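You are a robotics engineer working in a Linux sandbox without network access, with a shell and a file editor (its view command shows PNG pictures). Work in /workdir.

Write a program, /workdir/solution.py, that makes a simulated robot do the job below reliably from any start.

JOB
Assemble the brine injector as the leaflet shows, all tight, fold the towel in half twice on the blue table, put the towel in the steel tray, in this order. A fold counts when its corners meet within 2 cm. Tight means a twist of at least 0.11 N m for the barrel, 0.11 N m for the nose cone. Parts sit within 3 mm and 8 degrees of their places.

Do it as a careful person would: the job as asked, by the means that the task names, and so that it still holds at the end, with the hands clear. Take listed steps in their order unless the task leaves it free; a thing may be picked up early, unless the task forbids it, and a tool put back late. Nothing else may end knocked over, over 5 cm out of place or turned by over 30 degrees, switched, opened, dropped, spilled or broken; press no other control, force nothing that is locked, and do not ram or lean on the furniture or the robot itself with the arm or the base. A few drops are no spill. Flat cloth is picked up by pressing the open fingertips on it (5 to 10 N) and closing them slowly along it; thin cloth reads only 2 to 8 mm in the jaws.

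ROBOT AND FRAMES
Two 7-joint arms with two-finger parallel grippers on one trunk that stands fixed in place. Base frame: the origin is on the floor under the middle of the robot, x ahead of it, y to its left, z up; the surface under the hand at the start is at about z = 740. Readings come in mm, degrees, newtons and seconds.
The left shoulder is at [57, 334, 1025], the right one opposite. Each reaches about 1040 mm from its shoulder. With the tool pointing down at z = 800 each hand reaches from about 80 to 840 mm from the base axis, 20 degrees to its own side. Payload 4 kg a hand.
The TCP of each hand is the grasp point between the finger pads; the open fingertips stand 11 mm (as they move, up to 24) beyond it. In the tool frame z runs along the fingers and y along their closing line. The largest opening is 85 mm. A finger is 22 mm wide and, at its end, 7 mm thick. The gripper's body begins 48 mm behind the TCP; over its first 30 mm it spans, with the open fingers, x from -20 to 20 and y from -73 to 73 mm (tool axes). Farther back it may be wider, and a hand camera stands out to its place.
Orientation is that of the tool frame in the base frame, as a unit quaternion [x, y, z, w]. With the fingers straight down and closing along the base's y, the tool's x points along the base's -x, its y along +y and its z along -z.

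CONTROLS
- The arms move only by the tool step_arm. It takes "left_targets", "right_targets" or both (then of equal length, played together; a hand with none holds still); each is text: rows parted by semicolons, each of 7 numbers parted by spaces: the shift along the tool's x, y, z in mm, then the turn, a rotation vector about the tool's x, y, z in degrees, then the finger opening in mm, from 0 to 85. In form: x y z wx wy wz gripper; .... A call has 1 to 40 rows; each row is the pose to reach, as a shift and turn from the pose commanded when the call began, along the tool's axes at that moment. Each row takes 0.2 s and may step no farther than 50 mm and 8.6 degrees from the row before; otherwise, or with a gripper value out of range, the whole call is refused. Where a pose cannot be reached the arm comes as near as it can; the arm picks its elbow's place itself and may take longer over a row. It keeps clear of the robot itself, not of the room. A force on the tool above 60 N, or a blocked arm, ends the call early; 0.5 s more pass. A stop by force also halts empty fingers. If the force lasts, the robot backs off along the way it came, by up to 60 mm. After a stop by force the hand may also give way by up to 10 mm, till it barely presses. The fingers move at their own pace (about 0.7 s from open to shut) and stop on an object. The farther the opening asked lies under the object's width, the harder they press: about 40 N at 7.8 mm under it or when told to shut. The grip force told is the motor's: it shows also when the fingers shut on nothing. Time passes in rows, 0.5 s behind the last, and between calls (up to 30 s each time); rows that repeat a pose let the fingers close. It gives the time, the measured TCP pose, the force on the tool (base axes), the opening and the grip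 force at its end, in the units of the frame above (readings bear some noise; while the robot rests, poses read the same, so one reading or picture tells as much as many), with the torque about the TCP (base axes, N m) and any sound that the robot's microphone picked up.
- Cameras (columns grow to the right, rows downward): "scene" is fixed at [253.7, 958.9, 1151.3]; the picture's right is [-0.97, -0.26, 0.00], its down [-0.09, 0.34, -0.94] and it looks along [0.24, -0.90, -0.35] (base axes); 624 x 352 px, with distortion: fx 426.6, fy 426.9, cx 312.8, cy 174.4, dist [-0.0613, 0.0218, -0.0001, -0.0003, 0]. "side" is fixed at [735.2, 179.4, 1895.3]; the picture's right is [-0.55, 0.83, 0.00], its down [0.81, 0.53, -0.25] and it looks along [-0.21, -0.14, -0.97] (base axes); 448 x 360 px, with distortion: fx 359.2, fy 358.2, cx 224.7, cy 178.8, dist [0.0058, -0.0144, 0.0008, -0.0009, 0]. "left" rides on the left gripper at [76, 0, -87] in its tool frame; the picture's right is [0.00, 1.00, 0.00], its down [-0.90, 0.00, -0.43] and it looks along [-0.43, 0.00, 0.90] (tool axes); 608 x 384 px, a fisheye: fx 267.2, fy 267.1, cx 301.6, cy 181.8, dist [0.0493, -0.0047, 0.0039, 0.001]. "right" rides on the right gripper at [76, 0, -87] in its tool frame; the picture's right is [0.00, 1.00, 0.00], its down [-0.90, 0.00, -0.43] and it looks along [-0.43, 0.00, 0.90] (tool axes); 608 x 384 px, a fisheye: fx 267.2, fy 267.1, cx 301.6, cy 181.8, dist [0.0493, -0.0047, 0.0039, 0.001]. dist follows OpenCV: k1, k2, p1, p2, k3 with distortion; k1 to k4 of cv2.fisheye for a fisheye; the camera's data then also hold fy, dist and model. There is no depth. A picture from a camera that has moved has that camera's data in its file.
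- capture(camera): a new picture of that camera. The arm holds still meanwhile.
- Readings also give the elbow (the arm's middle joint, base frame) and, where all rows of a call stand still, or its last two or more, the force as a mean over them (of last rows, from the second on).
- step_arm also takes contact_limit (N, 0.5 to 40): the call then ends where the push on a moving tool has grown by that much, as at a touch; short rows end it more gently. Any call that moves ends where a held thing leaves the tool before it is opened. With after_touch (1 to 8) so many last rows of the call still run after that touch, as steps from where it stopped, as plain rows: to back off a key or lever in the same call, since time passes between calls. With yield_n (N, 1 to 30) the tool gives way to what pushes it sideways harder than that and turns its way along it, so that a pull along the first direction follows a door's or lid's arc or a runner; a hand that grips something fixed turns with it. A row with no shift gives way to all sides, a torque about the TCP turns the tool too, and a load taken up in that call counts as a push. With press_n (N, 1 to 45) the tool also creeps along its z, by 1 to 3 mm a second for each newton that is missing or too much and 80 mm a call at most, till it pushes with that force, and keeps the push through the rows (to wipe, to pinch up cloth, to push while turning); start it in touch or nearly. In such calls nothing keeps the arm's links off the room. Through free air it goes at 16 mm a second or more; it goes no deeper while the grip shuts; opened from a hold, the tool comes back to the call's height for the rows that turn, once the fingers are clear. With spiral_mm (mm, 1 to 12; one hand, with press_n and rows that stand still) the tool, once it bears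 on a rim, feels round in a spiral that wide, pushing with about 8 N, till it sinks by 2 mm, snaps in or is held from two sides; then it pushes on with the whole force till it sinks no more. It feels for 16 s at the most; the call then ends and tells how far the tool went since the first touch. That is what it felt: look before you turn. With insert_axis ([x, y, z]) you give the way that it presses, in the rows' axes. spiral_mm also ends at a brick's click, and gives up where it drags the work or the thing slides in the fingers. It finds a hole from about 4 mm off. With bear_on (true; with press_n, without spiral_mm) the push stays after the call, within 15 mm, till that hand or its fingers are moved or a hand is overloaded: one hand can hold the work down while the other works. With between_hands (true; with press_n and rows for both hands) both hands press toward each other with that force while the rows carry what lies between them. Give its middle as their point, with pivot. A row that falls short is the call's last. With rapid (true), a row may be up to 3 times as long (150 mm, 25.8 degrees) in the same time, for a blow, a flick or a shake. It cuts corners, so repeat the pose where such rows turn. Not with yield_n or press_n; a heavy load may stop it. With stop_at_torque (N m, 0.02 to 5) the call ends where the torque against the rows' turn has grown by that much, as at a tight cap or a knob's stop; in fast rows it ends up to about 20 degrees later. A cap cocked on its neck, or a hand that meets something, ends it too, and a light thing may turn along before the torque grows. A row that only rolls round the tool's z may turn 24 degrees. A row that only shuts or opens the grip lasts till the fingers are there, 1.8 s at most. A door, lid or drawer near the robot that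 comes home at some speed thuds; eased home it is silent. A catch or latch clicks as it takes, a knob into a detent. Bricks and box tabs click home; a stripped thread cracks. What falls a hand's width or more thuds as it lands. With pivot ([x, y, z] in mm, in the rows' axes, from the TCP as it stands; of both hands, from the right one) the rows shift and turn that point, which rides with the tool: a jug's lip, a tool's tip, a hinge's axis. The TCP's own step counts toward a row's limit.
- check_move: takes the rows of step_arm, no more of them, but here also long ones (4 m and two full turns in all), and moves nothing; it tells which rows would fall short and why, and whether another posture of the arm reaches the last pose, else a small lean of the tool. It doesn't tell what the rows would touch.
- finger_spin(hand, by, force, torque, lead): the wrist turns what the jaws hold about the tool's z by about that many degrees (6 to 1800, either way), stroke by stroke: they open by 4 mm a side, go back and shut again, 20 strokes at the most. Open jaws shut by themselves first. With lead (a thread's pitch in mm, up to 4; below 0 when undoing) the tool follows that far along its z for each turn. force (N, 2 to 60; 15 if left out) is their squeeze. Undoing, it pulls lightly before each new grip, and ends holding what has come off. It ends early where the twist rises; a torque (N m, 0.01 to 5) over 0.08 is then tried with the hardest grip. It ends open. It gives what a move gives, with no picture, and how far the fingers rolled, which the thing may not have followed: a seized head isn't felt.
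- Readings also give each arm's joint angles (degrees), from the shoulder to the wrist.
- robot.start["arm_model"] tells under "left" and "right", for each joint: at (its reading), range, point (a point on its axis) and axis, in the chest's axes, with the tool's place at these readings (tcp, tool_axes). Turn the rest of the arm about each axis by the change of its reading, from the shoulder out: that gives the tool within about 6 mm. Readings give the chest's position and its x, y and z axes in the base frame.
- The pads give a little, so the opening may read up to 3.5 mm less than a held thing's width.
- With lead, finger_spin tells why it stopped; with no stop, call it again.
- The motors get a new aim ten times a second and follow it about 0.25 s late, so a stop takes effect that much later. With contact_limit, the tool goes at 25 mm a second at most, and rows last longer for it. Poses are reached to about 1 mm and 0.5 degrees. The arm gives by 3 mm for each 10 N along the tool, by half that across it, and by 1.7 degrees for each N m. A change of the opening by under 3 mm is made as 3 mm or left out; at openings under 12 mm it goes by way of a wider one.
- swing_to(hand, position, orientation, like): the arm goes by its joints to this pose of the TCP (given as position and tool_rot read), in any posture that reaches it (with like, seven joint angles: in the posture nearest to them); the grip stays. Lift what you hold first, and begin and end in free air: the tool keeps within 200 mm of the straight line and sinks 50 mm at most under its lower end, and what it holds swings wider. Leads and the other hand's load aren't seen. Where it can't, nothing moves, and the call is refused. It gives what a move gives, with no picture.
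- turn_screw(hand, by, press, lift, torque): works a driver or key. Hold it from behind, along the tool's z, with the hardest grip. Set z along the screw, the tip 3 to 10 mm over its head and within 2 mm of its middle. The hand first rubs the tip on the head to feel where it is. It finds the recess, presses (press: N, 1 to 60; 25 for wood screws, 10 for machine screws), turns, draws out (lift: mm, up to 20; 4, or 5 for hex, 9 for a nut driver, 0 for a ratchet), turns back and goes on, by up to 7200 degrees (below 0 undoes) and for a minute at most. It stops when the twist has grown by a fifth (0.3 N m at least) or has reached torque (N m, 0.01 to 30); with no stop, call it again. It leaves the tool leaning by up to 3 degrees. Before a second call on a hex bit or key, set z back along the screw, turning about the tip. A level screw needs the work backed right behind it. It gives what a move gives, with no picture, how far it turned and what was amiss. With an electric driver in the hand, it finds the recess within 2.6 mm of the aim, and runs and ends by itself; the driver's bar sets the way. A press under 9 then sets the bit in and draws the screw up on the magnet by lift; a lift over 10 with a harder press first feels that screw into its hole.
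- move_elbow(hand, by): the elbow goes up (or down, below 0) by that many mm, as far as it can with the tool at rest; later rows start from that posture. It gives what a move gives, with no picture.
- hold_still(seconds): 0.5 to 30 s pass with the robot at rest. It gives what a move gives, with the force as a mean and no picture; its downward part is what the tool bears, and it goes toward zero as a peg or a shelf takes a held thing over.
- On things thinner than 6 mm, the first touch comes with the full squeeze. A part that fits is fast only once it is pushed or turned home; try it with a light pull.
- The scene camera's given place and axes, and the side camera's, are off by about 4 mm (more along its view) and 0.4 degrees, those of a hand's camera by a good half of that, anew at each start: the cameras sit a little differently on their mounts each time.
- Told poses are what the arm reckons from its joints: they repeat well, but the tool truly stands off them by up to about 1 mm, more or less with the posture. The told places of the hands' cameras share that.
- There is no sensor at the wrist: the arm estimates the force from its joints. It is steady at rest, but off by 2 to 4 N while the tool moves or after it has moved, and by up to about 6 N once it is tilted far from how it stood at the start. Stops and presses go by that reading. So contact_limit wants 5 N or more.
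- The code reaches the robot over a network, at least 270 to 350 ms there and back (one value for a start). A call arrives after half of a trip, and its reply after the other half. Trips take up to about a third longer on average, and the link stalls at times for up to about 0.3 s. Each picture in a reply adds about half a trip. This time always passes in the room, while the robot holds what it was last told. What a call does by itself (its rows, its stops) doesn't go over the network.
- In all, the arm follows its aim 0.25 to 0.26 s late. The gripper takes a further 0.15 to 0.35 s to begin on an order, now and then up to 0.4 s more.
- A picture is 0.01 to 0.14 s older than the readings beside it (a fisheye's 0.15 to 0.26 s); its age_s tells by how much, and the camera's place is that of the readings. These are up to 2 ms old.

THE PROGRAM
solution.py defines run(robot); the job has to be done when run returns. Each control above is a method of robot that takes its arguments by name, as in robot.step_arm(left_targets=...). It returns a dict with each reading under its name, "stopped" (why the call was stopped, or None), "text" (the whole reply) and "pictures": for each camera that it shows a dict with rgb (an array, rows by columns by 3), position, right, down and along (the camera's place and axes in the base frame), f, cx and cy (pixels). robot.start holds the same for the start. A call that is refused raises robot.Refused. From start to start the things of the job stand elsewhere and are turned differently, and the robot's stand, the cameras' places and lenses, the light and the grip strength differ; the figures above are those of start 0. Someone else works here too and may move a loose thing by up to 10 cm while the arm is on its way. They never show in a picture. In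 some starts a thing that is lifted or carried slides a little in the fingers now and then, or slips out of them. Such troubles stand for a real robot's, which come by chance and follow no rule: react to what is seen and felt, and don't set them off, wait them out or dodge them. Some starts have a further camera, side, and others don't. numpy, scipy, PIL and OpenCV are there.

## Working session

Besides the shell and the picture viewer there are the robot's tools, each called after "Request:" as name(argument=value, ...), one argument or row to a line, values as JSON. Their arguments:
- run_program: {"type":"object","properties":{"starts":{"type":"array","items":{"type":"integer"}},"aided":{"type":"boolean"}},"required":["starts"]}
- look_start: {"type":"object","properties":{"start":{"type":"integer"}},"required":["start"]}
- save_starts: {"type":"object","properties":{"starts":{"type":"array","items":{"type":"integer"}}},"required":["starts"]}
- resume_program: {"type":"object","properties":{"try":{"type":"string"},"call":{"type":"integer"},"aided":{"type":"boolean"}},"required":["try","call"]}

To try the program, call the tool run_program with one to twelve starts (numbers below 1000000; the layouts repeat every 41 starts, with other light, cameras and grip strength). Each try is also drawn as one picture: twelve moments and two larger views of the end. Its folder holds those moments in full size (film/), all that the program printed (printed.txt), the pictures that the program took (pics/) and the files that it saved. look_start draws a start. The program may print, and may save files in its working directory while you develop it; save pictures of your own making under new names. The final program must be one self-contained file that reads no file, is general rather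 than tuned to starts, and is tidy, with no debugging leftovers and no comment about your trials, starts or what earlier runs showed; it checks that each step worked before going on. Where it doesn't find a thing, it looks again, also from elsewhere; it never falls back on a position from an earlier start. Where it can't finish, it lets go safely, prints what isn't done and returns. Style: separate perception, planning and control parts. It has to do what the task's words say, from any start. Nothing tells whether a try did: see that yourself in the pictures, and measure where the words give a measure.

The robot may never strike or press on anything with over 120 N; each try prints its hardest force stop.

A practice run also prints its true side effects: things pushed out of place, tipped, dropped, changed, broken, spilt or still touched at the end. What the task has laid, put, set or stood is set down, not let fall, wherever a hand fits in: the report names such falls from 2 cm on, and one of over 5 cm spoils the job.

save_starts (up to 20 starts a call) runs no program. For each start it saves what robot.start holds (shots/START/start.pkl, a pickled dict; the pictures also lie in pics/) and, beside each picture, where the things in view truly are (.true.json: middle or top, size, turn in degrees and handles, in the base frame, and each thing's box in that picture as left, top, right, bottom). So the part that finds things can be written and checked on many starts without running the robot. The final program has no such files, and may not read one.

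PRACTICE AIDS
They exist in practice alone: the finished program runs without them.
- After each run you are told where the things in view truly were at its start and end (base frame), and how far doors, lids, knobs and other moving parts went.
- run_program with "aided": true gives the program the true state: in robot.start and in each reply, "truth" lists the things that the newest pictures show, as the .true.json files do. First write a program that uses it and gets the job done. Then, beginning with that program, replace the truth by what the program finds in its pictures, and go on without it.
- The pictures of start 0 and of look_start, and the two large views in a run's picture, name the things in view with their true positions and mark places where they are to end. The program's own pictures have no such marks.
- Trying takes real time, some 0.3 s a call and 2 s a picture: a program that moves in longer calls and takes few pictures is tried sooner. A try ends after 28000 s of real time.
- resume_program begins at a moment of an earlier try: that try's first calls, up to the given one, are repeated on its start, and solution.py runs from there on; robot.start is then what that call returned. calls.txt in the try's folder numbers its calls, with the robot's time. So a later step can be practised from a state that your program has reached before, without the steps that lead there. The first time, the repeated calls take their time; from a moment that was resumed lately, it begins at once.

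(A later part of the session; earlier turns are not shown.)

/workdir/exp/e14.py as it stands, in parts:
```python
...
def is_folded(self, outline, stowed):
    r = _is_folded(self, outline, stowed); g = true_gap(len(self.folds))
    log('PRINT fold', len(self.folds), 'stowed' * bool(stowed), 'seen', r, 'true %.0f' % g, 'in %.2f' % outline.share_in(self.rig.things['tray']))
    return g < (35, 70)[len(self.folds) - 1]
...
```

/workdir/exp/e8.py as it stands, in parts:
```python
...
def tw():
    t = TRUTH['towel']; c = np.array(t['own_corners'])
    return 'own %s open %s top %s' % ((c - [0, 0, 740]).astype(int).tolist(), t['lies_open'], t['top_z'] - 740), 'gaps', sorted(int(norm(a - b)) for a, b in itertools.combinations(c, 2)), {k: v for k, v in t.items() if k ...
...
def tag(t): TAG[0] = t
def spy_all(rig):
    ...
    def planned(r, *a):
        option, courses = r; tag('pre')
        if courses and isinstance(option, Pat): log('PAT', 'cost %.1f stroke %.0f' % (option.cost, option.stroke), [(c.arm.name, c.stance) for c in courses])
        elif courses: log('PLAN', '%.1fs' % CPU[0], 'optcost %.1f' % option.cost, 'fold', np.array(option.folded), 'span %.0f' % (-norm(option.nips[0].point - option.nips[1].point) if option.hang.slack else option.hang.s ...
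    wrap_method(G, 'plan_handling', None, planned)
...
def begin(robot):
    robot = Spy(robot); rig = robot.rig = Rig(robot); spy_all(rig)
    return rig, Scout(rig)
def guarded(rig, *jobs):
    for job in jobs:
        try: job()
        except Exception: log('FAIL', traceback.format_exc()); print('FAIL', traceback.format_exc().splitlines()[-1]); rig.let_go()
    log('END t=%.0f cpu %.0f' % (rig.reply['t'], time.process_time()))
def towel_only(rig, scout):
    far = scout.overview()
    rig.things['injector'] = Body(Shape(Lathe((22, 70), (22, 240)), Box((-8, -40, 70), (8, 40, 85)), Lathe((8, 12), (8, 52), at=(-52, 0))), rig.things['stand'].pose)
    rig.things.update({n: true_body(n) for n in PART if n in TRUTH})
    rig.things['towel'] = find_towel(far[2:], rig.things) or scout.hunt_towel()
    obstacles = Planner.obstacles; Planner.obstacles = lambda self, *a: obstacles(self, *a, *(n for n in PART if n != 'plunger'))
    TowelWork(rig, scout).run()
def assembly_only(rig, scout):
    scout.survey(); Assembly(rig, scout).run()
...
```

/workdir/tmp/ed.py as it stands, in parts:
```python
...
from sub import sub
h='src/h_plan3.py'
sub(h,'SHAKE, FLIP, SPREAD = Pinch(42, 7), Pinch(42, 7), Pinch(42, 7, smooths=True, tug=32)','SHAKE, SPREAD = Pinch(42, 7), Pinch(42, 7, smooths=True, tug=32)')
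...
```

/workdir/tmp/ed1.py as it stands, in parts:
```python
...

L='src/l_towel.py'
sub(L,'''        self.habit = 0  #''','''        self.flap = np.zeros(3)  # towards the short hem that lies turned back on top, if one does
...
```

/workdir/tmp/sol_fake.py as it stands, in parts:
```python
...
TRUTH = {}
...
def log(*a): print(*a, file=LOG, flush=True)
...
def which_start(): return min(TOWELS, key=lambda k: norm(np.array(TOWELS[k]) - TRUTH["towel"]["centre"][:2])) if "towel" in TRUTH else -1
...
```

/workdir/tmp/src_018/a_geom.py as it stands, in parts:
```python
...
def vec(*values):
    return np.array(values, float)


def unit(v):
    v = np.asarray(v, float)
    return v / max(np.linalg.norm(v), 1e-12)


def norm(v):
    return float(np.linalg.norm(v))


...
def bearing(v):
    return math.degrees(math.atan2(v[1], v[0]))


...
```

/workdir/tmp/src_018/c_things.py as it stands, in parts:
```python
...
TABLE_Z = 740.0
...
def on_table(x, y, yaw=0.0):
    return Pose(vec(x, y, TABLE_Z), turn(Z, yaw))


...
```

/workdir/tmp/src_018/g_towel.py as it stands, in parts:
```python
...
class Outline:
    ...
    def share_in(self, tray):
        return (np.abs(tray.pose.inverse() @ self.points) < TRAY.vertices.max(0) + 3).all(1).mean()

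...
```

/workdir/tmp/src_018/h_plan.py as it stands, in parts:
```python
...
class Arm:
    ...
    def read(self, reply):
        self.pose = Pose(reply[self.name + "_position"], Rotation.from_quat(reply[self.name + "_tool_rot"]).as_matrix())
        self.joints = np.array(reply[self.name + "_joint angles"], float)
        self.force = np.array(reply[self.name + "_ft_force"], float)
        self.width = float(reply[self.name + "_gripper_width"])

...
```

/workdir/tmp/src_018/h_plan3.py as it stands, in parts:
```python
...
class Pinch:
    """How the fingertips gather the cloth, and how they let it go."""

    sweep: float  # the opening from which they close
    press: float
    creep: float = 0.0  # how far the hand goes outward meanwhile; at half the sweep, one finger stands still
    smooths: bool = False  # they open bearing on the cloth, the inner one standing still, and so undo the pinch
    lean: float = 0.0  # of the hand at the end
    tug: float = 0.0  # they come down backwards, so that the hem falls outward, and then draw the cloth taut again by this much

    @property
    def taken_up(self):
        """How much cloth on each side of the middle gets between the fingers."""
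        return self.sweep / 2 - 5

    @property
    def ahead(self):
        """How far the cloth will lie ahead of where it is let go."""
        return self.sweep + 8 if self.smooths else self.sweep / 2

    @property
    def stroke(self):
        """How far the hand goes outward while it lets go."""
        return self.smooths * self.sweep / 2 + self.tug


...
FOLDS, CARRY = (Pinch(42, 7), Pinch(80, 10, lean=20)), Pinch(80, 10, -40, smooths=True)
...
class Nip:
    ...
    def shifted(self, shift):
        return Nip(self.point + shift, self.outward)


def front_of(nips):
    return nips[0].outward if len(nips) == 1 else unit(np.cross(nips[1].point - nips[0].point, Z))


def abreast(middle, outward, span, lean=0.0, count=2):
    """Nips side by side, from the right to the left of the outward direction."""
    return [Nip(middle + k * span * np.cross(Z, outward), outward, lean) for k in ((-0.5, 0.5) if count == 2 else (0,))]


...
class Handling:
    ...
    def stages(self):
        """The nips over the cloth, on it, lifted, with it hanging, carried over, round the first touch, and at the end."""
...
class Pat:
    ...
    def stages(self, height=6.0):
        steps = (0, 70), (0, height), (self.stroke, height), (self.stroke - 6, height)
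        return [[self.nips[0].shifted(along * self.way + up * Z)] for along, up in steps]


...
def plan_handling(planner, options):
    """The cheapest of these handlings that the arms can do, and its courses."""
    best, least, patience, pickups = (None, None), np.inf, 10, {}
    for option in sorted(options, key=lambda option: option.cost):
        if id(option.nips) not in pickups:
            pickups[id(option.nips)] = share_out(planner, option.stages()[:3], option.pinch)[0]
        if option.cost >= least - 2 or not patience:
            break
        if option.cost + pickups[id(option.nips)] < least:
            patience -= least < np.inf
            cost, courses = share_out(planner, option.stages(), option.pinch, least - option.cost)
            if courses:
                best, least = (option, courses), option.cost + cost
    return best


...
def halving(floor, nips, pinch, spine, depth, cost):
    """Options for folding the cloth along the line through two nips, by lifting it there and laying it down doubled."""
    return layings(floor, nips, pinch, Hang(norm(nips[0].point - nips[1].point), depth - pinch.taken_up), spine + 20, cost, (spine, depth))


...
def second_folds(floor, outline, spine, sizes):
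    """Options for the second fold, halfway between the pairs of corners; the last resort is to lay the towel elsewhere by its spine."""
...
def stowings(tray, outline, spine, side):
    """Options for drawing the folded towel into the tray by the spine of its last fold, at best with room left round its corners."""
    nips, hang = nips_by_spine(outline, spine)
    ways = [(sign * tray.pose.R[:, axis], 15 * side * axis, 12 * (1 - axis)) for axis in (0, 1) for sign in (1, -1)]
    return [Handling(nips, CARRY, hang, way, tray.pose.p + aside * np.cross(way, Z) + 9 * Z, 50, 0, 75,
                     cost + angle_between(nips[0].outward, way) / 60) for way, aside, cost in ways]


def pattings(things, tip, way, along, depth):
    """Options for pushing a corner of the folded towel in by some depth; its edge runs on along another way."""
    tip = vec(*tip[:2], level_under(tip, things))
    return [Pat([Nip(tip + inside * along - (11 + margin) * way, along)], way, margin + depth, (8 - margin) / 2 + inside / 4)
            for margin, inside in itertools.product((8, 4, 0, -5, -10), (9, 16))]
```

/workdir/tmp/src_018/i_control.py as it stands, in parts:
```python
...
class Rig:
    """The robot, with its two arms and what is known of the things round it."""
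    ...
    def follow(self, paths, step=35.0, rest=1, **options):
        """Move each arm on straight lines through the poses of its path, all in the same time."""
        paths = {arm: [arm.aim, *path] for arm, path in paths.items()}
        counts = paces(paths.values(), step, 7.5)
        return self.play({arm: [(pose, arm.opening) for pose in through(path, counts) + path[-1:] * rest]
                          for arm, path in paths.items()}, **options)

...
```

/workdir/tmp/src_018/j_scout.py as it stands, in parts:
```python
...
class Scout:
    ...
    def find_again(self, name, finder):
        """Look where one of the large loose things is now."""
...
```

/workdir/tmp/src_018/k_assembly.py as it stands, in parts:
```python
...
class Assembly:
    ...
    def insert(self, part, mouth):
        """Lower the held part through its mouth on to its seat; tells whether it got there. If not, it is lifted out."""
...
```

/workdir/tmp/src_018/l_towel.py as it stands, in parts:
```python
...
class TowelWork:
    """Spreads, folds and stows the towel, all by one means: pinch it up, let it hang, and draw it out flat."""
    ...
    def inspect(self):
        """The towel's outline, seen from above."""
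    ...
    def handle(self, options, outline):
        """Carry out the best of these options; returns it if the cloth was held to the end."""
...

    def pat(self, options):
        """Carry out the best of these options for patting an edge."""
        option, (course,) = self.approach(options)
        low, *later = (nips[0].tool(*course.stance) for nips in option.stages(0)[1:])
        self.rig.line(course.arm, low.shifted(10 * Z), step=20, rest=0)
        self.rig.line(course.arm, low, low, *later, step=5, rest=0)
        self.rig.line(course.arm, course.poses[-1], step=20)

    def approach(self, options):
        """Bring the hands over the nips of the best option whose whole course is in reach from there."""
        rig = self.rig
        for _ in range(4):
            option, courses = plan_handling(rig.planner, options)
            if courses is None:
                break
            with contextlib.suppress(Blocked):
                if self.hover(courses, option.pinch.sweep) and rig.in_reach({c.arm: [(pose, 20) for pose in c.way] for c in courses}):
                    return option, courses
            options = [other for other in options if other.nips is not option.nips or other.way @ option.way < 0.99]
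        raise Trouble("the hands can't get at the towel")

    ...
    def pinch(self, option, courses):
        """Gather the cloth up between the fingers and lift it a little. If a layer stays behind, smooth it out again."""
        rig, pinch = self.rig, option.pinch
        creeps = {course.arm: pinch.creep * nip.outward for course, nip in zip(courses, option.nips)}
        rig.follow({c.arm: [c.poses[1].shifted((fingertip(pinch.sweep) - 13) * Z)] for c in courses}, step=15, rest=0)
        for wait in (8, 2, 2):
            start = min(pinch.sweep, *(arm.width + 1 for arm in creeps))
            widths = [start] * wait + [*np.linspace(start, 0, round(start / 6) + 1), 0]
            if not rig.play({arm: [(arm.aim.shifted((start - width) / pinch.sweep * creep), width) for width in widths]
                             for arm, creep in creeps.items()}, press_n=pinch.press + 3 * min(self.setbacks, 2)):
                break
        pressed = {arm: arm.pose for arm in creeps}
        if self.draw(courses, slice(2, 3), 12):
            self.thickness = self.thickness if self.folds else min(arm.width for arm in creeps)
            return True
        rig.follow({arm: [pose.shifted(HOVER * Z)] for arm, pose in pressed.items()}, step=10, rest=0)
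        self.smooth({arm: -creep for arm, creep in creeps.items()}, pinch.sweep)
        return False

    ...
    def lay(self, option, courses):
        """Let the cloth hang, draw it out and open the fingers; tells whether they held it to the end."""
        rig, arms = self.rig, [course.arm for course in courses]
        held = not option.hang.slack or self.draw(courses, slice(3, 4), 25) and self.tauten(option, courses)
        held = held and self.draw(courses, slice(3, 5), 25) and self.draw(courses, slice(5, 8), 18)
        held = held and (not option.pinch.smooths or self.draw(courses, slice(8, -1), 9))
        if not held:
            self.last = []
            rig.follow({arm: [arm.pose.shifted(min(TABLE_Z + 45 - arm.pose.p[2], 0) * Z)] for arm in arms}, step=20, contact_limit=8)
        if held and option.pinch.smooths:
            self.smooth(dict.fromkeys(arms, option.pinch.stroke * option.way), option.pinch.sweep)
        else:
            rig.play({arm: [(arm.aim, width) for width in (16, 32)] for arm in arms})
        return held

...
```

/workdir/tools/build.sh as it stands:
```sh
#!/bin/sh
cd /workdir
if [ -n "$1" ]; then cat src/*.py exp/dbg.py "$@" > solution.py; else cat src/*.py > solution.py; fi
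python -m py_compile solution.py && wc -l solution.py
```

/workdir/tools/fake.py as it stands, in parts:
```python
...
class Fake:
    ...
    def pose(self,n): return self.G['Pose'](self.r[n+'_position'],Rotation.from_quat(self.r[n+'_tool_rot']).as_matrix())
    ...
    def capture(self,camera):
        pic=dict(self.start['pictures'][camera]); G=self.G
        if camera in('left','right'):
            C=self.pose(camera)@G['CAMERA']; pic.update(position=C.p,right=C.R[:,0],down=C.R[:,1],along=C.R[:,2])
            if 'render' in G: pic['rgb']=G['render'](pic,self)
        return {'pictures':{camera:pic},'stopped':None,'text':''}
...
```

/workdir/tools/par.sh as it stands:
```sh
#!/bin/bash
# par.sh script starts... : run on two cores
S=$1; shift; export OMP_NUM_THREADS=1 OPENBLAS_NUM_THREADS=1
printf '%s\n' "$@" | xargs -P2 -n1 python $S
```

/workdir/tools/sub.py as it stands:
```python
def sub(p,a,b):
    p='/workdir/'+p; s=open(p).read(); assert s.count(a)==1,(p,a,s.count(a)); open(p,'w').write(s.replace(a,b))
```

```bash
cd /workdir && cat src/c_things.py; grep -n "ends_known\|either_way_up\|def upended" src/*.py
```

```text
# ---------------------------------------------------------------------------
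# The hand and the things of the job. Parts are given upright, as assembled, with z = 0 at their lower end.
# ---------------------------------------------------------------------------

TABLE_Z = 740.0
CAMERA = Pose(vec(76, 0, -87), turn(Y, -25.73) @ turn(Z, 90))


def fingertip(opening):
    """How far the fingertips stand beyond the TCP."""
    return math.sqrt(57.15 ** 2 - (opening / 2 - 5.4) ** 2) - 32.5


def hand_shape(opening):
    """The parts of a hand that can hide things from a camera."""
    half, tip = opening / 2, fingertip(opening)
    sides = [box for s in (-1, 1) for box in (
        Box((-11.5, s * half, tip - 38), (11.5, s * (half + 7.5), tip + 0.5)),
        Box((-9.5, s * half, tip - 38), (9.5, s * (half + 13), tip - 6)),
        Box((-19, s * half, tip - 62), (19, s * (half + 34), tip - 35)))]
    return Shape(*sides, Box((-20, -45, -100), (20, 45, -47)), Lathe((45, -310), (40, -100)),
                 Box((62, -20, -118), (100, 20, -92)))


def on_table(x, y, yaw=0.0):
    return Pose(vec(x, y, TABLE_Z), turn(Z, yaw))


TABLE = Body(Shape(Box((-1500, -1500, -200), (1500, 1500, 0))), on_table(0, 0))
TABLE_TOP = Shape(Box((-350, -625, -1), (350, 625, 0)))
PLATE = Shape(Box((-70, -55, 0), (40, 55, 12)))
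FORKS = Shape(*(Box((8.6 * i, 22 * j, 12), (16.1 * i, 42 * j, 82.5)) for i in (-1, 1) for j in (-1, 1)),
              *(Box((-8.6, 29 * j, 12), (8.6, 42 * j, 22)) for j in (-1, 1)), Lathe((3.2, 12), (3.2, 20), at=(-52, 0)))
STAND = Shape(*PLATE.pieces, *FORKS.pieces)
BOARD = Shape(Box((-155, -60, 0), (155, 60, 10)))
BOARD_PEGS = Shape(*(Lathe((2.8, 10), (2.8, top), at=at) for at, top in (((0, -33), 19), ((0, 33), 31), ((-60, 33), 23))),
                   *(Box((125 + 9 * s, -28, 10), (125 + 14 * s, 28, 18)) for s in (-1, 1)))
TRAY = Shape(Box((-127, -107, 0), (127, 107, 4)), *(Box((123 * s, -107, 0), (127 * s, 107, 25)) for s in (-1, 1)),
             *(Box((-127, 103 * s, 0), (127, 107 * s, 25)) for s in (-1, 1)))
LEAFLET_LEAN = turn(Y, -63)
LEAFLET = Shape(Box((0, -212, -4), (298, 212, 2)))
LEAFLET_FOOT = Shape(Box((0, -212, 0), (200, 212, 3)))


@dataclasses.dataclass(frozen=True)
class Grip:
    """A stretch along a part's z that the pads may hold."""

    low: float
    high: float
    width: float
    azimuths: tuple = (0,)  # of the closing line, from the part's y
    wing: float = 0.0  # how far out along the part's y it lies
    cost: float = 0.0


@dataclasses.dataclass(eq=False)
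class Part:
    name: str
    colour: str
    pieces: tuple
    grips: tuple
    seat: float  # height of its lower end over the table, once assembled
    entry: float  # the same, where it first meets what takes it
    bearer: str  # the thing that takes it
    joint: str = "loose"  # or "push", "screw"
    place: float = 0.0  # along the stand's x
    slide: float = 0.0  # the last of its way, where no hand fits in
    bore: float = 0.0  # radius of a blind hole in the lower end
    either_way_up: bool = False  # as far as can be seen
    ends_known: bool = False  # set once it has been felt which end is which
    caution: float = 0.0  # extra room for the fingers, once they have met something beside it
    probes: tuple = ()  # where to try it, along the stand's x and y, if it catches; others feel round in a spiral
    wings: bool = False  # it has a side, along its y, that has to line up with the forks
    holder: tuple = ()  # where the drying board has a holder for it
    least_score: float = 0.42  # of a match that counts as seeing it
    sheer: bool = False  # one sees through it, so that a single view says little

    def __post_init__(self):
        self.shape = Shape(*self.pieces)
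        self.depth = self.entry - self.seat - self.slide

    def at(self, pose, play=(0,) * 6, frame=None):
        return Body(self.shape, pose, play, frame, self.colour)


PLUNGER = Part("plunger", "black", (Box((-8, -28, 0), (8, 28, 16)), Lathe((4, 16), (4, 119), colour="steel")),
               (Grip(70, 119, 8, tuple(range(0, 360, 30))),), 12, 83, "stand", wings=True, holder=(125, 0), least_score=0.27,
               probes=tuple((0, side * shift) for shift in (0.9, 1.8, 2.7) for side in (-1, 1)))
COLLAR = Part("dose collar", "purple", (Lathe((10.5, 0), (10.5, 14)),),
              (Grip(0, 14, 21),), 28, 131, "plunger", slide=26, either_way_up=True)
SPRING = Part("return spring", "steel", (Lathe((6.3, 0), (6.3, 28)),),
              (Grip(0, 28, 13.5),), 42, 131, "plunger", slide=5, either_way_up=True, least_score=0.3, sheer=True,
              probes=tuple(reach * heading(angle)[:2] for reach in (1.6, 3) for angle in (90, 270, 30, 210, 150, 330)))
CAP = Part("winged cap", "red", (Lathe((18, 0), (18, 7)), Lathe((13.3, 7), (13.3, 15)),
                                 Box((-7.5, 18, 0), (7.5, 40, 15)), Box((-7.5, -18, 0), (7.5, -40, 15))),
           (Grip(0, 7, 36, (60, 90, 120, 240, 270, 300)), *(Grip(0, 15, 15, (90, 270), wing, 4) for wing in (31, -31)),
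            Grip(0, 15, 80, (0, 180), cost=12)), 70, 131, "plunger", wings=True)
PISTON = Part("piston", "yellow", (Lathe((13, 0), (13, 16.5), (10, 19)),),
              (Grip(0, 16.5, 26),), 119, 131, "plunger", "push", bore=4)
BARREL = Part("barrel", "steel", (Lathe((16.5, 0), (16.5, 80)),),
              (Grip(0, 80, 33),), 77, 138, "piston", "screw", either_way_up=True, least_score=0.18)
CONE = Part("nose cone", "green", (Lathe((20.5, 0), (20.5, 15.5), (4.5, 23)), Lathe((3.6, 23), (3.6, 32))),
            (Grip(0, 15.5, 41),), 145, 157, "barrel", "screw")
NEEDLE = Part("needle", "brass", (Lathe((7, 0), (7, 17.5), (3, 20)), Lathe((1.9, 20), (1.9, 62), colour="steel")),
              (Grip(0, 17.5, 14),), 168, 177, "nose cone", "push", holder=(60, -33))
GUARD = Part("needle guard", "orange", (Lathe((7, 0), (7, 51.5), (6, 53)),),
             (Grip(0, 51.5, 14),), 183, 231, "needle", "push", bore=4)
NOZZLE = Part("wide nozzle", "black", (Lathe((7.5, 0), (7.5, 20)), Lathe((3.5, 20), (3.5, 40))),
              (Grip(0, 20, 15), Grip(23, 40, 7, cost=4)), 12, 20, "stand", "push", place=-52)
PARTS = (PLUNGER, COLLAR, SPRING, CAP, PISTON, BARREL, CONE, NEEDLE, GUARD, NOZZLE)
PART_NAMED = {part.name: part for part in PARTS}
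src/c_things.py:72:    either_way_up: bool = False  # as far as can be seen
src/c_things.py:73:    ends_known: bool = False  # set once it has been felt which end is which
src/c_things.py:93:              (Grip(0, 14, 21),), 28, 131, "plunger", slide=26, either_way_up=True)
src/c_things.py:95:              (Grip(0, 28, 13.5),), 42, 131, "plunger", slide=5, either_way_up=True, least_score=0.3, sheer=True,
src/c_things.py:104:              (Grip(0, 80, 33),), 77, 138, "piston", "screw", either_way_up=True, least_score=0.18)
src/g_parts.py:84:def upended(part, pose):
src/g_parts.py:99:    for tilt in (0, 25, 50, 75, 90, 105, 130, 155, 180)[:5 if part.either_way_up else 9]:
src/g_parts.py:103:        span = 180 if (part.wings and tilt != 90) or (part.either_way_up and tilt == 90) else 360
src/g_parts.py:148:        toppled = part.shape.height < 35 and not part.either_way_up and body.axis[2] < 0.5
src/h_plan2.py:99:    poses = [pose] + [upended(part, pose)] * (part.either_way_up and either_way and not part.ends_known)
src/h_plan2.py:190:    axis = new.R[:, 2] * (np.sign(new.R[:, 2] @ old.R[:, 2]) if part.either_way_up or part.ends_known else 1)
src/k_assembly.py:174:                part.ends_known, hand.load = True, part.at(upended(part, hand.load.pose))
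src/k_assembly.py:284:            if part.either_way_up:
src/k_assembly.py:285:                part.ends_known, self.things[part.name] = True, part.at(upended(part, seat))
```

```bash
cd /workdir && cat exp/dbg.py && cat tools/sub.py && cat tools/dry.sh tmp/fk5.py tmp/fk4.py tmp/fk3.py
```

```text
# ---- practice only ----
import pickle, time, traceback
np.set_printoptions(precision=1, suppress=True, linewidth=170)
LOG = open('log.txt', 'w')
TRUTH = {}
COUNT = [0]
TAG = ['']
PART = {p.name: p for p in PARTS}
def log(*a): print(*a, file=LOG, flush=True)
def take_truth(r):
    for t in r.get('truth') or []:
        TRUTH[{'steel tray': 'tray'}.get(t['name'], t['name'])] = t
class Spy:
    def __init__(self, robot):
        self.robot, self.start, self.Refused = robot, robot.start, robot.Refused
        self.last = robot.start; self.n = 0; self.rig = None
        take_truth(robot.start)
        pickle.dump(robot.start, open('start.pkl', 'wb'))
    def __getattr__(self, name):
        def call(**kw):
            t0 = self.last.get('t', 0)
            try:
                r = getattr(self.robot, name)(**kw)
            except self.robot.Refused as e:
                log('REFUSED', name, {k: v for k, v in kw.items() if 'targets' not in k}, e); raise
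            self.n += 1
            take_truth(r)
            if name == 'capture' and kw['camera'] == 'scene': pass
            elif name == 'capture':
                COUNT[0] += 1
                state = {k: v for k, v in self.last.items() if k not in ('pictures', 'text', 'truth', 'arm_model')}
                extra = {}
                if self.rig:
                    extra = dict(things={k: (b.pose.p, b.pose.R) for k, b in self.rig.things.items()},
                                 mounts={a.name: (a.mount.p, a.mount.R) for a in self.rig.arms},
                                 loads={a.name: a.load and (a.load.pose.p, a.load.pose.R) for a in self.rig.arms},
                                 table=dict(self.rig.table_colours))
                f = 'v%03d_%s_%s.pkl' % (COUNT[0], kw['camera'], TAG[0].replace(' ', '-'))
                pickle.dump({'pic': r['pictures'][kw['camera']], 'state': state, 'truth': r.get('truth'), **extra}, open(f, 'wb'))
                log('  #%d %s' % (self.n, f))
            elif name == 'check_move':
                if 'every row is in reach' not in r['text']: log('  #%d check' % self.n, r['text'][:300])
            elif 'left_position' in r:
                dq = max(np.abs(np.array(r[h + '_joint angles']) - self.last[h + '_joint angles']).max() for h in ('left', 'right'))
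                self.last = r
                hands = [h for h in ('left', 'right') if kw.get('hand') == h or h + '_targets' in kw] or ['left']
                text = [l for l in r['text'].split('\n') if l and not l.startswith(('t:', 'left_', 'right_', 'chest', 'truth')) and 'joints allow a turn' not in l]
                opts = {k: v for k, v in kw.items() if 'targets' not in k and k not in ('hand', 'position', 'orientation', 'like')}
                log('  #%d %s t=%.1f' % (self.n, name, r['t']), *['%s %s F%s w%.1f' % (h[0], np.array(r[h + '_position']), np.array(r[h + '_ft_force']), r[h + '_gripper_width']) for h in hands],
                    opts or '', 'rows %d' % (1 + [v for k, v in kw.items() if 'targets' in k][0].count(';')) if name == 'step_arm' else '', 'q%d' % dq, ' '.join(text)[:400], ('dq %.0f' % np.abs(np.array(r[kw['hand'] + '_joint angles']) - kw['like']).max()) if 'like' in kw else '')
            return r
        return call
def true_body(name):
    t = TRUTH[name]; shape = PART[name].shape
    yaw = t['yaw'] + (90 if name in ('plunger', 'winged cap') else 0)
    R = turn(Z, yaw) @ turn(Y, t['tilt'])
    p = resting(PART[name], t['centre'], R, max(740, t['foot_top_z'][0])); q = Pose(np.array(t['centre']) - R @ shape.middle, R)
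    return PART[name].at(p if abs(p.p[2] - q.p[2]) < 1.1 else q)
def sub(p,a,b):
    p='/workdir/'+p; s=open(p).read(); assert s.count(a)==1,(p,a,s.count(a)); open(p,'w').write(s.replace(a,b))
#!/bin/bash
# dry.sh EXTRA STARTS... : dry run on the kinematic stand-in
cd /workdir; X=$1; shift; [ "$X" = - ] && X=
tools/build.sh exp/e8.py exp/which.py tmp/fk3.py $X >/dev/null; cp solution.py tmp/sol_fake.py
SOL=/workdir/tmp/sol_fake.py tools/par.sh tools/fake.py "$@" 2>&1 | grep -v "^At the\|^FAIL\|^The " | cut -c1-400
exec(open('/workdir/exp/e14.py').read())
CAP_S = 330
def true_gap(n): return 10
_h3 = TowelWork.handle
def handle(self, options, outline):
    r = _h3(self, options, outline)
    if r and r.pinch is CARRY: CLOTH.update(pose=on_table(*self.spot[:2], bearing(self.spine)))
    return r
TowelWork.handle = handle
def run(robot):
    rig, scout = begin(robot)
    guarded(rig, lambda: towel_only(rig, scout))
exec(open('/workdir/tmp/fk2.py').read())
def pickle_dump(*a): pass
pickle = type('P', (), {'dump': staticmethod(pickle_dump)})
def find_furniture(views):
    T = TRUTH; t = np.array(T['blue table']['top']); b = T['drying board']
    l = T.get('leaflet', {'yaw': -90, 'centre': t + [130, 10, 0]}); R = turn(Z, wrap(l['yaw'] + 90, 180))
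    th = {'table top': Body(TABLE_TOP, Pose(t)), 'stand': Body(STAND, Pose(t + [-50, 245, 0]), colour='white'), 'board': Body(BOARD, on_table(*b['centre'][:2], b['yaw'] + 90)),
          'tray': Body(TRAY, on_table(*T['tray'].get('top', T['tray'].get('centre'))[:2], T['tray']['yaw'])), 'leaflet': Body(LEAFLET, Pose(vec(*l['centre'][:2], 740) - R @ vec(96, 0, 0), R @ LEAFLET_LEAN))}
    th["leaflet's foot"] = Body(LEAFLET_FOOT, Pose(th['leaflet'].pose.p, R))
    CLOTH.update(pose=on_table(*T['towel']['centre'][:2], 37 * SEED), size=(230, 220), cut=(-10, -120)[SEED % 2]); CLOTH['tray'] = th['tray']
    return {n: (b, 1) for n, b in th.items()}
def find_tray(views): return CLOTH['tray'], 1
def camera_mount(*a): return Pose(np.zeros(3))
def refine(body, *a, **k): return body, 1
def find_towel(*a): return heap_round(np.array(TRUTH['towel']['centre']) + 95 * Lathe.CIRCLE, 55)
def search(part, *a): return true_body(part.name), 0.9
def recognise(part, views, spot, things, reach): return things[part.name], 0.9
class Evidence:
    def __init__(self, view, part, things): self.part = part
def match(*a): return 0.9
Scout.mind_board = lambda self, view: True
class StandViews:
    known = []
    def __init__(self, views, things, part, pose): self.things, self.part = things, part
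    def mouth(self): return self.things['stand'].pose @ vec(self.part.place, 0, self.part.entry)
    def held(self, pose, tool): return self.part.at(pose)
    def seated(self, pose): return self.part.at(pose), 0.9
_take, _bring, _release, _press = Assembly.take, Assembly.bring, Assembly.release, Assembly.press
def take(self, step): self.rig.robot.robot.grip = step.pick.hold.width; self.part = step.part; return _take(self, step)
def release(self, arm, access): _release(self, arm, access); self.rig.robot.robot.grip = 2.5
def bring(self, pose, step, limit=6):
    low = TABLE_Z + self.part.seat + 1 - pose.p[2]
    _bring(self, pose.shifted(max(low, 0) * Z), step, limit); return low > 0
def press(self, clicks): self.rig.clicks += (SEED % 2 == 0 or not self.hand.load)
Assembly.take, Assembly.bring, Assembly.release, Assembly.press = take, bring, release, press
_pinch = TowelWork.pinch
def pinch(self, *a): self.rig.robot.robot.grip = self.rig.robot.robot.cloth = 2.2 + 1.3 * len(self.folds); return _pinch(self, *a)
TowelWork.pinch = pinch
_handle2 = TowelWork.handle
def handle(self, options, outline):
    r = _handle2(self, options, outline)
    pass
    return r
TowelWork.handle = handle
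```

```bash
cd /workdir && cat src/j_scout.py
```

```text
# ---------------------------------------------------------------------------
# Control: looking for things
# ---------------------------------------------------------------------------

class Scout:
    """Finds the things with the hands' cameras."""

    SEARCH_ORDER = (CAP, CONE, PISTON, COLLAR, GUARD, NEEDLE, PLUNGER, NOZZLE, BARREL, SPRING)

    def __init__(self, rig):
        self.rig, self.things = rig, rig.things
        self.doubted = []

    def overview(self):
        """Find the large things from high up; returns the views."""
        rig = self.rig
        views = [rig.view(arm, rig.robot.start["pictures"][arm.name]) for arm in rig.arms]
        table, _ = locate_table(views)

        def over(y):
            places = lattice((-30, -80, -130, -200), (160, 180, 200), (-20, -30))
            return [Pose(table.p + (dx, y, 325), down(yaw, pitch)) for dx, yaw, pitch in places], np.arange(len(places)) / 12

        for left, right in ((330, -170), (130, -370), (450, -20)):
            with rig.avoiding(Body(Shape(Box((0, -600, 0), (340, 500, 265))), table)):
                rig.lead(rig.left, rig.choices(rig.left, *over(left)), 85, over(right))
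            views += [rig.look(arm) for arm in rig.arms]
            for i, arm in enumerate(rig.arms if len(views) == 4 else ()):
                arm.mount = camera_mount(views[i::2], arm.width)
                for view in views[i::2]:
                    view.pose = view.pose @ arm.mount
            found = find_furniture(views)
            missing = [name for name, (_, score) in found.items() if score < 0.45]
            if not missing:
                self.things.update({name: body for name, (body, _) in found.items()})
                return views
        raise Failure(f"the {missing[0]} is not to be found")

    def survey(self):
        """Find everything that the job needs."""
        rig, things = self.rig, self.things
        far = self.overview()
        table, middle = things["table top"].pose, things["stand"].pose @ vec(-10, 0, 35)
        with rig.avoiding(Body(Shape(Box((-340, -130, 0), (300, 615, 135))), table)):
            views = [self.look_down(table @ vec(x, 360, 0), 300) for x in (20, -130, -270)]
            for yaw in (230, 130):
                places = lattice((240, 265, 290), yaw + vec(-15, 0, 15), (-15, 0, 15))
                poses = [viewpoint(middle, distance, down(*angles)) for distance, *angles in places]
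                views.append(self.look_from(rig.left, poses, places[:, 0] / 40))
        stand, _ = refine(things["stand"], views[-2:], (5, 5, 1.5, 0, 0, 2), reaches=(5, 3, 2, 1.5))
        things["stand"] = stand.at(stand.pose.shifted((TABLE_Z - stand.pose.p[2]) * Z))
        things["towel"] = find_towel(views + far[2:], things) or self.hunt_towel()
        for part in self.SEARCH_ORDER:
            body, score = search(part, views + far[2:3], things, self.doubt)
            if score > 0.7 * part.least_score:
                things[part.name] = body
        for part in self.SEARCH_ORDER:
            if part.name not in things:
                self.hunt(part, things["board"].middle)
        self.note_pegs(things[PLUNGER.name].middle - things["board"].middle)

    def note_pegs(self, way):
        """The board's holders; it looks the same from both ends, but the plunger's lies this way."""
        pose = self.things["board"].pose
        self.things["pegs"] = Body(BOARD_PEGS, pose @ Pose(np.zeros(3), turn(Z, 180 * (pose.R[:, 0] @ way < 0))))

    def mind_board(self, view):
        """Look for the board anew if this view shows the bare table where it was."""
        pixels = view.project(self.things["board"].pose @ frame_points((-145, -50), (145, 50), 10, 12)[None])
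        bare = sample(view.likeness("blue"), pixels)[(sample(np.float32(view.open_to_view), pixels) > 0.9) & view.shows(pixels)]
        if (bare > 0.7).sum() > max(4, len(bare) / 5):
            with contextlib.suppress(Failure):
                self.find_again("board", find_board)
                self.note_pegs(self.things["pegs"].pose.R[:, 0])
            return False
        return True

    def look_from(self, arm, poses, costs, opening=85):
        rig = self.rig
        rig.lead(arm, rig.choices(arm, poses, costs), opening, rig.aside(rig.other(arm), poses[costs.argmin()].p), stay=True)
        return rig.look(arm)

    def look_down(self, spot, distance):
        """A view from above of the table round a spot."""
        places = lattice(distance + vec(0, 40, 80), (120, 150, 180, 210, 240), range(-50, 11, 10))
        poses = [viewpoint(vec(*spot[:2], TABLE_Z), far, down(*angles), 14) for far, *angles in places]
        costs = np.abs(places - (distance, 180, -10)) @ (1 / vec(60, 30, 20))
        return self.look_from(self.rig.left if spot[1] > -60 else self.rig.right, poses, costs)

    def close_look(self, arm, part, other_pose):
        """A near and open view of a part, that makes a good pair with one from another pose of the hand."""
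        body = self.things[part.name]
        places = lattice((170, 210, 260), range(0, 360, 20), (0, -20, 20, -40, -60))
        poses = [viewpoint(body.middle, distance, down(*angles), 4) for distance, *angles in places]
        points = body.pose @ body.shape.samples(15)
        screens = [other for other in self.rig.planner.obstacles(part.name, "table", "board", "pegs")
                   if other.distance(body.middle[None])[0] < 120]
        costs = [6 * unseen(points[::max(1, len(points) // 12)], pose, screens) + other_pose.gap(pose)[1] / 60
                 + abs(angle_between(pose @ CAMERA.p - body.middle, other_pose @ CAMERA.p - body.middle) - 45) / 12 for pose in poses]
        facing = np.abs(units(np.array([pose @ CAMERA.p for pose in poses]) - body.middle) @ body.axis)
        costs += places[:, 0] / 40 + 20 * self.doubt(body) * self.rig.chance.random(len(poses))
        return self.look_from(arm, poses, costs + 30 * (part.bore > 0) * shortfall(facing, 0.9), max(arm.opening, 25))

    def doubt(self, body):
        """What it counts against a match that closer looks there have shown no such part."""
        return 0.12 * sum(other.shape is body.shape and norm(other.middle - body.middle) < 20 for other in self.doubted)

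    def confirm(self, part, views):
        """Set a part's pose by these views, the newest last; if they don't show it there, look for it. Tells which."""
        known = self.things[part.name]
        body, score = recognise(part, views, known.middle, self.things, 12)
        if body and not part.sheer:
            score = min(score, 1.3 * match([Evidence(views[-1], part, self.things)], body, (1.5,)))
        if body and score > part.least_score * max(1 - 2 * self.doubt(known), 0.5):
            self.things[part.name] = part.at(matched(part, known.pose, body.pose))
            return self.mind_board(views[-1])
        self.doubted.append(self.things.pop(part.name))
        self.mind_board(views[-1])
        self.hunt(part, known.middle)
        return False

    def reconsider(self, part, arm):
        """Look again at a part that can't be got at where it seems to be; in the end, look for it elsewhere."""
        self.doubted.append(self.things[part.name])
        with contextlib.suppress(Blocked):
            if self.doubt(self.doubted[-1]) < 0.3:
                first = self.close_look(arm, part, arm.pose)
                self.confirm(part, [first, self.close_look(arm, part, arm.pose)])
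                return
        del self.things[part.name]
        self.hunt(part, self.things["board"].middle)

    def round_of_views(self, spot, distance):
        """Views of the table, of a spot first and then of all the rest, the nearest first."""
        spots = self.things["table top"].pose @ lattice((-230, -20, 190), (-470, -160, 150, 460), [0])
        for place in [spot, *sorted(spots, key=lambda place: norm(place - spot))]:
            try:
                view = self.look_down(place, distance)
            except Trouble:
                continue
            yield view

    def hunt(self, part, spot):
        """Look for a part that is not where it was."""
        def doubt(body):
            return self.doubt(body) + np.clip((norm((body.middle - spot)[:2]) - 120) / 1500, 0, 0.15)

        best, views = (None, 0.0), []
        for view in self.round_of_views(spot, 290):
            views = [*views[-1:], view]
            best = max(best, search(part, views, self.things, doubt), key=lambda found: found[1])
            if best[1] > part.least_score + 0.05:
                break
        if best[1] < 0.5 * part.least_score:
            raise Failure(f"the {part.name} is not to be found")
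        self.things[part.name] = best[0]

    def hunt_towel(self):
        for view in self.round_of_views(self.things["table top"].pose @ vec(-200, 0, 0), 400):
            towel = find_towel([view], self.things)
            if towel:
                return towel
        raise Failure("the towel is not to be found")

    def find_again(self, name, finder):
        """Look where one of the large loose things is now."""
        for view in self.round_of_views(self.things[name].middle, 380):
            body, score = finder([view.without(self.things["leaflet"], self.things["stand"])])
            if score > 0.55:
                self.things[name] = body
                return
        raise Failure(f"the {name} is not to be found")
```

```bash
cd /workdir && python - <<'E'
import sys,re; sys.path.insert(0,'tools')
from sub import sub
s=open('src/h_plan3.py').read()
a=s.index('@dataclasses.dataclass\nclass Pat:'); b=s.index('@dataclasses.dataclass\nclass Course:')
s=s[:a]+s[b:]
s=s[:s.index('\n\ndef pattings')]
open('src/h_plan3.py','w').write(s)
s=open('src/l_towel.py').read()
a=s.index('    def pat(self'); b=s.index('    def approach(self')
open('src/l_towel.py','w').write(s[:a]+s[b:])
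sub('src/l_towel.py','press_n=pinch.press + 3 * min(self.setbacks, 2)','press_n=10 if self.setbacks else pinch.press')
sub('src/l_towel.py','''            self.last = []
            rig.follow({arm: [arm.pose.shifted(min(TABLE_Z + 45 - arm.pose.p[2], 0) * Z)] for arm in arms}, step=20, contact_limit=8)
''','''            self.last = []
            if len(arms) == 2:
                rig.follow({course.arm: [course.poses[-2].shifted(25 * Z)] for course in courses}, step=20, contact_limit=12)
            rig.follow({arm: [arm.pose.shifted(min(TABLE_Z + 45 - arm.pose.p[2], 0) * Z)] for arm in arms}, step=20, contact_limit=8)
''')
sub('src/l_towel.py','round(start / 6) + 1','round(start / pinch.pace) + 1')
sub('src/h_plan3.py','''    tug: float = 0.0 ''','''    pace: float = 6.0
    tug: float = 0.0 ''')
sub('exp/e8.py',"""        if courses and isinstance(option, Pat): log('PAT', 'cost %.1f stroke %.0f' % (option.cost, option.stroke), [(c.arm.name, c.stance) for c in courses])
        elif courses:""","        if courses:")
E
tail -5 src/h_plan3.py
cat > exp/e15.py <<'E'
class TimeUp(BaseException): pass
def cap_time(rig, limit):
    old, t0 = Rig.call, time.time()
    def call(self, *a, **k):
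        if time.time() - t0 > limit or self.reply['t'] > CAP_S: raise TimeUp()
        return old(self, *a, **k)
    Rig.call = call
def corners(): return np.array(TRUTH['towel']['own_corners'], float)
def true_gap(n):
    g = sorted(norm((a - b)[:2]) for a, b in itertools.combinations(corners(), 2))
    return g[1] if n == 1 else g[-1]
_is_folded = TowelWork.is_folded
def is_folded(self, outline, stowed):
    r = _is_folded(self, outline, stowed); g = true_gap(len(self.folds))
    log('PRINT fold', len(self.folds), 'stowed' * bool(stowed), 'seen', r, 'true %.0f' % g, 'in %.2f' % outline.share_in(self.rig.things['tray']))
    return g < (25, 45)[len(self.folds) - 1] if CYCLES[0] else r
TowelWork.is_folded = is_folded
CYCLES, FINAL = [0], [True]
def placed(nips):
    middle, out = np.mean([n.point for n in nips], 0), front_of(nips); c = corners() - middle
    return np.c_[c @ out, c @ np.cross(Z, out), c[:, 2]]
def note(what, nips): log('CY', what, placed(nips).round().astype(int).tolist())
_draw, _pinch0 = TowelWork.draw, TowelWork.pinch
NOW = [None]
def pinch(self, option, courses):
    NOW[0] = option if option.folded and self.folds else None
    if NOW[0]: note('start t=%.0f' % self.rig.reply['t'], option.nips); log('CY variant', dataclasses.astuple(option.pinch), [(c.arm.name, c.stance) for c in courses])
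    return _pinch0(self, option, courses)
def draw(self, courses, stages, step):
    if NOW[0] and stages.start == 2:
        tag('shut'); self.rig.robot.capture(camera='right'); note('shut', NOW[0].nips)
    r = _draw(self, courses, stages, step)
    if NOW[0] and stages.start == 2:
        tag('lifted'); [self.rig.robot.capture(camera=c.arm.name) for c in courses]; note('lifted %s %s' % (r, [c.arm.width for c in courses]), NOW[0].nips)
        p = placed(NOW[0].nips); ah = p[:, 0] > 0
        return r and (FINAL[0] is True or FINAL[0] == 'try' and abs(p[ah, 0].mean() + p[~ah, 0].mean() - 5) < 7)
    return r
TowelWork.pinch, TowelWork.draw = pinch, draw
F2 = FOLDS[1]
VARIANTS = [F2] + [dataclasses.replace(F2, **k) for k in (dict(press=6), dict(creep=40), dict(pace=3), dict(sweep=66), dict(pace=13))]
def advance(self, variety, _advance=TowelWork.advance):
    things = self.rig.things
    if not CYCLES[0] or not self.folds:
        FINAL[0] = True
        return _advance(self, variety)
    if len(self.folds) == 2:
        FINAL[0] = True; self.scout.find_again('tray', find_tray) if self.first else None; self.first = False
        outline = self.inspect(); stowed = outline.share_in(things['tray']) > 0.5
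        if not self.is_folded(outline, stowed) or stowed: self.folds = []; return False
        self.handle(stowings(things['tray'], outline, self.spine, self.side), outline); return False
    outline = self.inspect(); self.first = True
    if not self.is_folded(outline, False): self.folds = []; return False
    best, _ = plan_handling(self.rig.planner, second_folds(self.floor, outline, self.spine, self.folds[0]))
    if not best or not best.folded: return _advance(self, variety)
    out, order = front_of(best.nips), [0, *self.rig.chance.permutation(6), *self.rig.chance.permutation(6), *self.rig.chance.permutation(6), *[0] * 5]
    for k, v in enumerate(order):
        c = corners(); ah = (c - c.mean(0)) @ out > 0; e1, e2 = c[ah].mean(0), c[~ah].mean(0); across = unit((e1 - e2) * [1, 1, 0])
        inward = np.cross(across, Z); inward *= np.sign(inward @ self.spine)
        if true_gap(1) > 25 or norm(e1 - e2) < 270: log('CY degraded'); self.folds = []; return False
        FINAL[0] = 'try' if k > 18 else False
        offset = 2.5 if k == 0 or k > 18 else self.rig.chance.uniform(-1, 6)
        middle = vec(*((e1 + e2) / 2 + 87 * inward - offset * across)[:2], TABLE_Z)
        options = [o for o in halving(self.floor, abreast(middle, across, 139), VARIANTS[v], 175, 145, 0) if o.way @ best.way > 0.8]
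        self.wary = False; self.setbacks = 0
        done = self.handle(options, outline)
        if done: self.folds.append(done.folded); return False
        self.rig.robot.capture(camera='scene')
    return False
TowelWork.advance = advance
def run(robot):
    global HANG
    rig, scout = begin(robot); s = which_start(); log('START', s, time.time())
    try:
        HANG = True; cap_time(rig, WALL)
        if s in (40, 38, 22):
            CYCLES[0] = 1; rig.chance = np.random.default_rng(int(time.time() * 1000) % 1000); guarded(rig, lambda: towel_only(rig, scout))
        else:
            guarded(rig, lambda: (assembly_only(rig, scout), print('assembled at %.0f' % rig.reply['t']), TowelWork(rig, scout).run()))
    except TimeUp:
        log('TIMEUP'); print('time up at %.0f' % rig.reply['t'])
CAP_S, WALL = 5000, 72 * 60
E
cat tmp/fk2.py; sed -n 1,200p tools/fake.py | grep -n "truth\|towel" 
```

```text
    """Options for drawing the folded towel into the tray by the spine of its last fold, at best with room left round its corners."""
    nips, hang = nips_by_spine(outline, spine)
    ways = [(sign * tray.pose.R[:, axis], 15 * side * axis, 12 * (1 - axis)) for axis in (0, 1) for sign in (1, -1)]
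    return [Handling(nips, CARRY, hang, way, tray.pose.p + aside * np.cross(way, Z) + 9 * Z, 50, 0, 75,
                     cost + angle_between(nips[0].outward, way) / 60) for way, aside, cost in ways]
CLOTH={}
def render(pic,F):
    if not CLOTH: return pic["rgb"]
    v=View(pic); px=np.stack(np.meshgrid(np.arange(608),np.arange(384)),-1); P=v.on_level(px,742); q=CLOTH['pose'].inverse()@P; L,W=CLOTH['size']
    im=np.zeros((384,608,3))+v.table_colour; white=v.table_colour/TABLE_BLUE*0.85
    inside=(np.abs(q[...,0])<L/2)&(np.abs(q[...,1])<W/2)
    inside&=q[...,0]<L/2-CLOTH.get('trim',0)
    if CLOTH['cut']: inside&=(q[...,0]+q[...,1]<CLOTH['cut'])
    cell=CELL if CLOTH.get('long',L>W) else CELL[::-1]
    st=(np.abs((q[...,:2]+(L/2,W/2))%cell-cell/2)<4).any(-1)
    im[inside]=white; im[inside&st]=white*(0.85,0.3,0.3)
    return np.clip(im,0,255).astype(np.uint8)
_h=TowelWork.handle
def _handle(self,options,outline):
    n=len(self.folds)
    r=_h(self,options,outline)
    if r:
        span=r.hang.span
        size=(r.folded[1]+4,r.folded[0]+4) if r.folded else (self.folds[-1][1]+4,self.folds[-1][0]+4) if n else (290,350) if span>255 else (350,290)
        CLOTH.update(pose=on_table(*self.spot[:2],bearing(self.spine)),size=size,cut=0,trim=50*(r.pinch is SHAKE))
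    return r
TowelWork.handle=_handle
6:from truth import truth
11:        self.G=G; self.start=pickle.load(open(f'/workdir/shots/{s}/start.pkl','rb')); self.start['truth']=list(truth(s).values())
12:        self.r={k:v for k,v in self.start.items() if k not in('pictures','truth')}; self.r['stopped']=None; self.r['text']=''
```

```bash
cd /workdir && head -3 runs/018_start7/log.txt | cut -c1-100; date -d "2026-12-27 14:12:30" +%s; cat > tmp/fk6.py <<'E'
exec(open('/workdir/exp/e15.py').read())
CAP_S = 900
def corners():
    L, W = CLOTH['size']
    return CLOTH['pose'] @ np.array([(-L / 2, s * W / 2, 3) for s in (-1, -1, 1, 1)])
def true_gap(n): return 10
_h3 = TowelWork.handle
def handle(self, options, outline):
    r = _h3(self, options, outline)
    if r and r.pinch is CARRY: CLOTH.update(pose=on_table(*self.spot[:2], bearing(self.spine)))
    return r
TowelWork.handle = handle
E
time tools/dry.sh tmp/fk6.py 22 40; grep "CY\|PLAN\|PRINT\|FAIL" tmp/fake/22/log.txt | cut -c1-170 | head -40; grep -A12 "Traceback" tmp/fake/{22,40}/log.txt | head -30
```

```text
START 7 1798380861.530025
VARIANT 18
  #1 check left hand would fall short: row 23, 24, 25, 26 (row 23: joint 6, 7 at its end (1 is at th
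1798380750
40 sim 0 cpu 0.5 rss 149 swings 0 {'TypeError: placed() takes 1 positional argument but 3 were given', 'PRINT FAIL TypeError: placed() takes 1 positional argument but 3 were given'}
22 sim 0 cpu 0.6 rss 146 swings 0 {'PRINT FAIL TypeError: placed() takes 1 positional argument but 3 were given', 'TypeError: placed() takes 1 positional argument but 3 were given'}
FAIL Traceback (most recent call last):
PRINT FAIL TypeError: placed() takes 1 positional argument but 3 were given
tmp/fake/22/log.txt:FAIL Traceback (most recent call last):
tmp/fake/22/log.txt-  File "solution.py", line 3311, in guarded
tmp/fake/22/log.txt-    try: job()
tmp/fake/22/log.txt-         ~~~^^
tmp/fake/22/log.txt-  File "<string>", line 76, in <lambda>
tmp/fake/22/log.txt-  File "solution.py", line 3315, in towel_only
tmp/fake/22/log.txt-    far = scout.overview()
tmp/fake/22/log.txt-  File "solution.py", line 2534, in overview
tmp/fake/22/log.txt-    rig.lead(rig.left, rig.choices(rig.left, *over(left)), 85, over(right))
tmp/fake/22/log.txt-                       ~~~~~~~~~~~^^^^^^^^^^^^^^^^^^^^^^^
tmp/fake/22/log.txt-  File "solution.py", line 2470, in choices
tmp/fake/22/log.txt-    return Planner([arm], self.things).choices(arm, poses, costs)
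tmp/fake/22/log.txt-           ~~~~~~~~~~~~~~~~~~~~~~~~~~~~~~~~~~~^^^^^^^^^^^^^^^^^^^
--
tmp/fake/40/log.txt:FAIL Traceback (most recent call last):
tmp/fake/40/log.txt-  File "solution.py", line 3311, in guarded
tmp/fake/40/log.txt-    try: job()
tmp/fake/40/log.txt-         ~~~^^
tmp/fake/40/log.txt-  File "<string>", line 76, in <lambda>
tmp/fake/40/log.txt-  File "solution.py", line 3315, in towel_only
tmp/fake/40/log.txt-    far = scout.overview()
tmp/fake/40/log.txt-  File "solution.py", line 2534, in overview
tmp/fake/40/log.txt-    rig.lead(rig.left, rig.choices(rig.left, *over(left)), 85, over(right))
tmp/fake/40/log.txt-                       ~~~~~~~~~~~^^^^^^^^^^^^^^^^^^^^^^^
tmp/fake/40/log.txt-  File "solution.py", line 2470, in choices
tmp/fake/40/log.txt-    return Planner([arm], self.things).choices(arm, poses, costs)
tmp/fake/40/log.txt-           ~~~~~~~~~~~~~~~~~~~~~~~~~~~~~~~~~~~^^^^^^^^^^^^^^^^^^^
real	0m1.393s
user	0m1.824s
sys	0m0.409s
```

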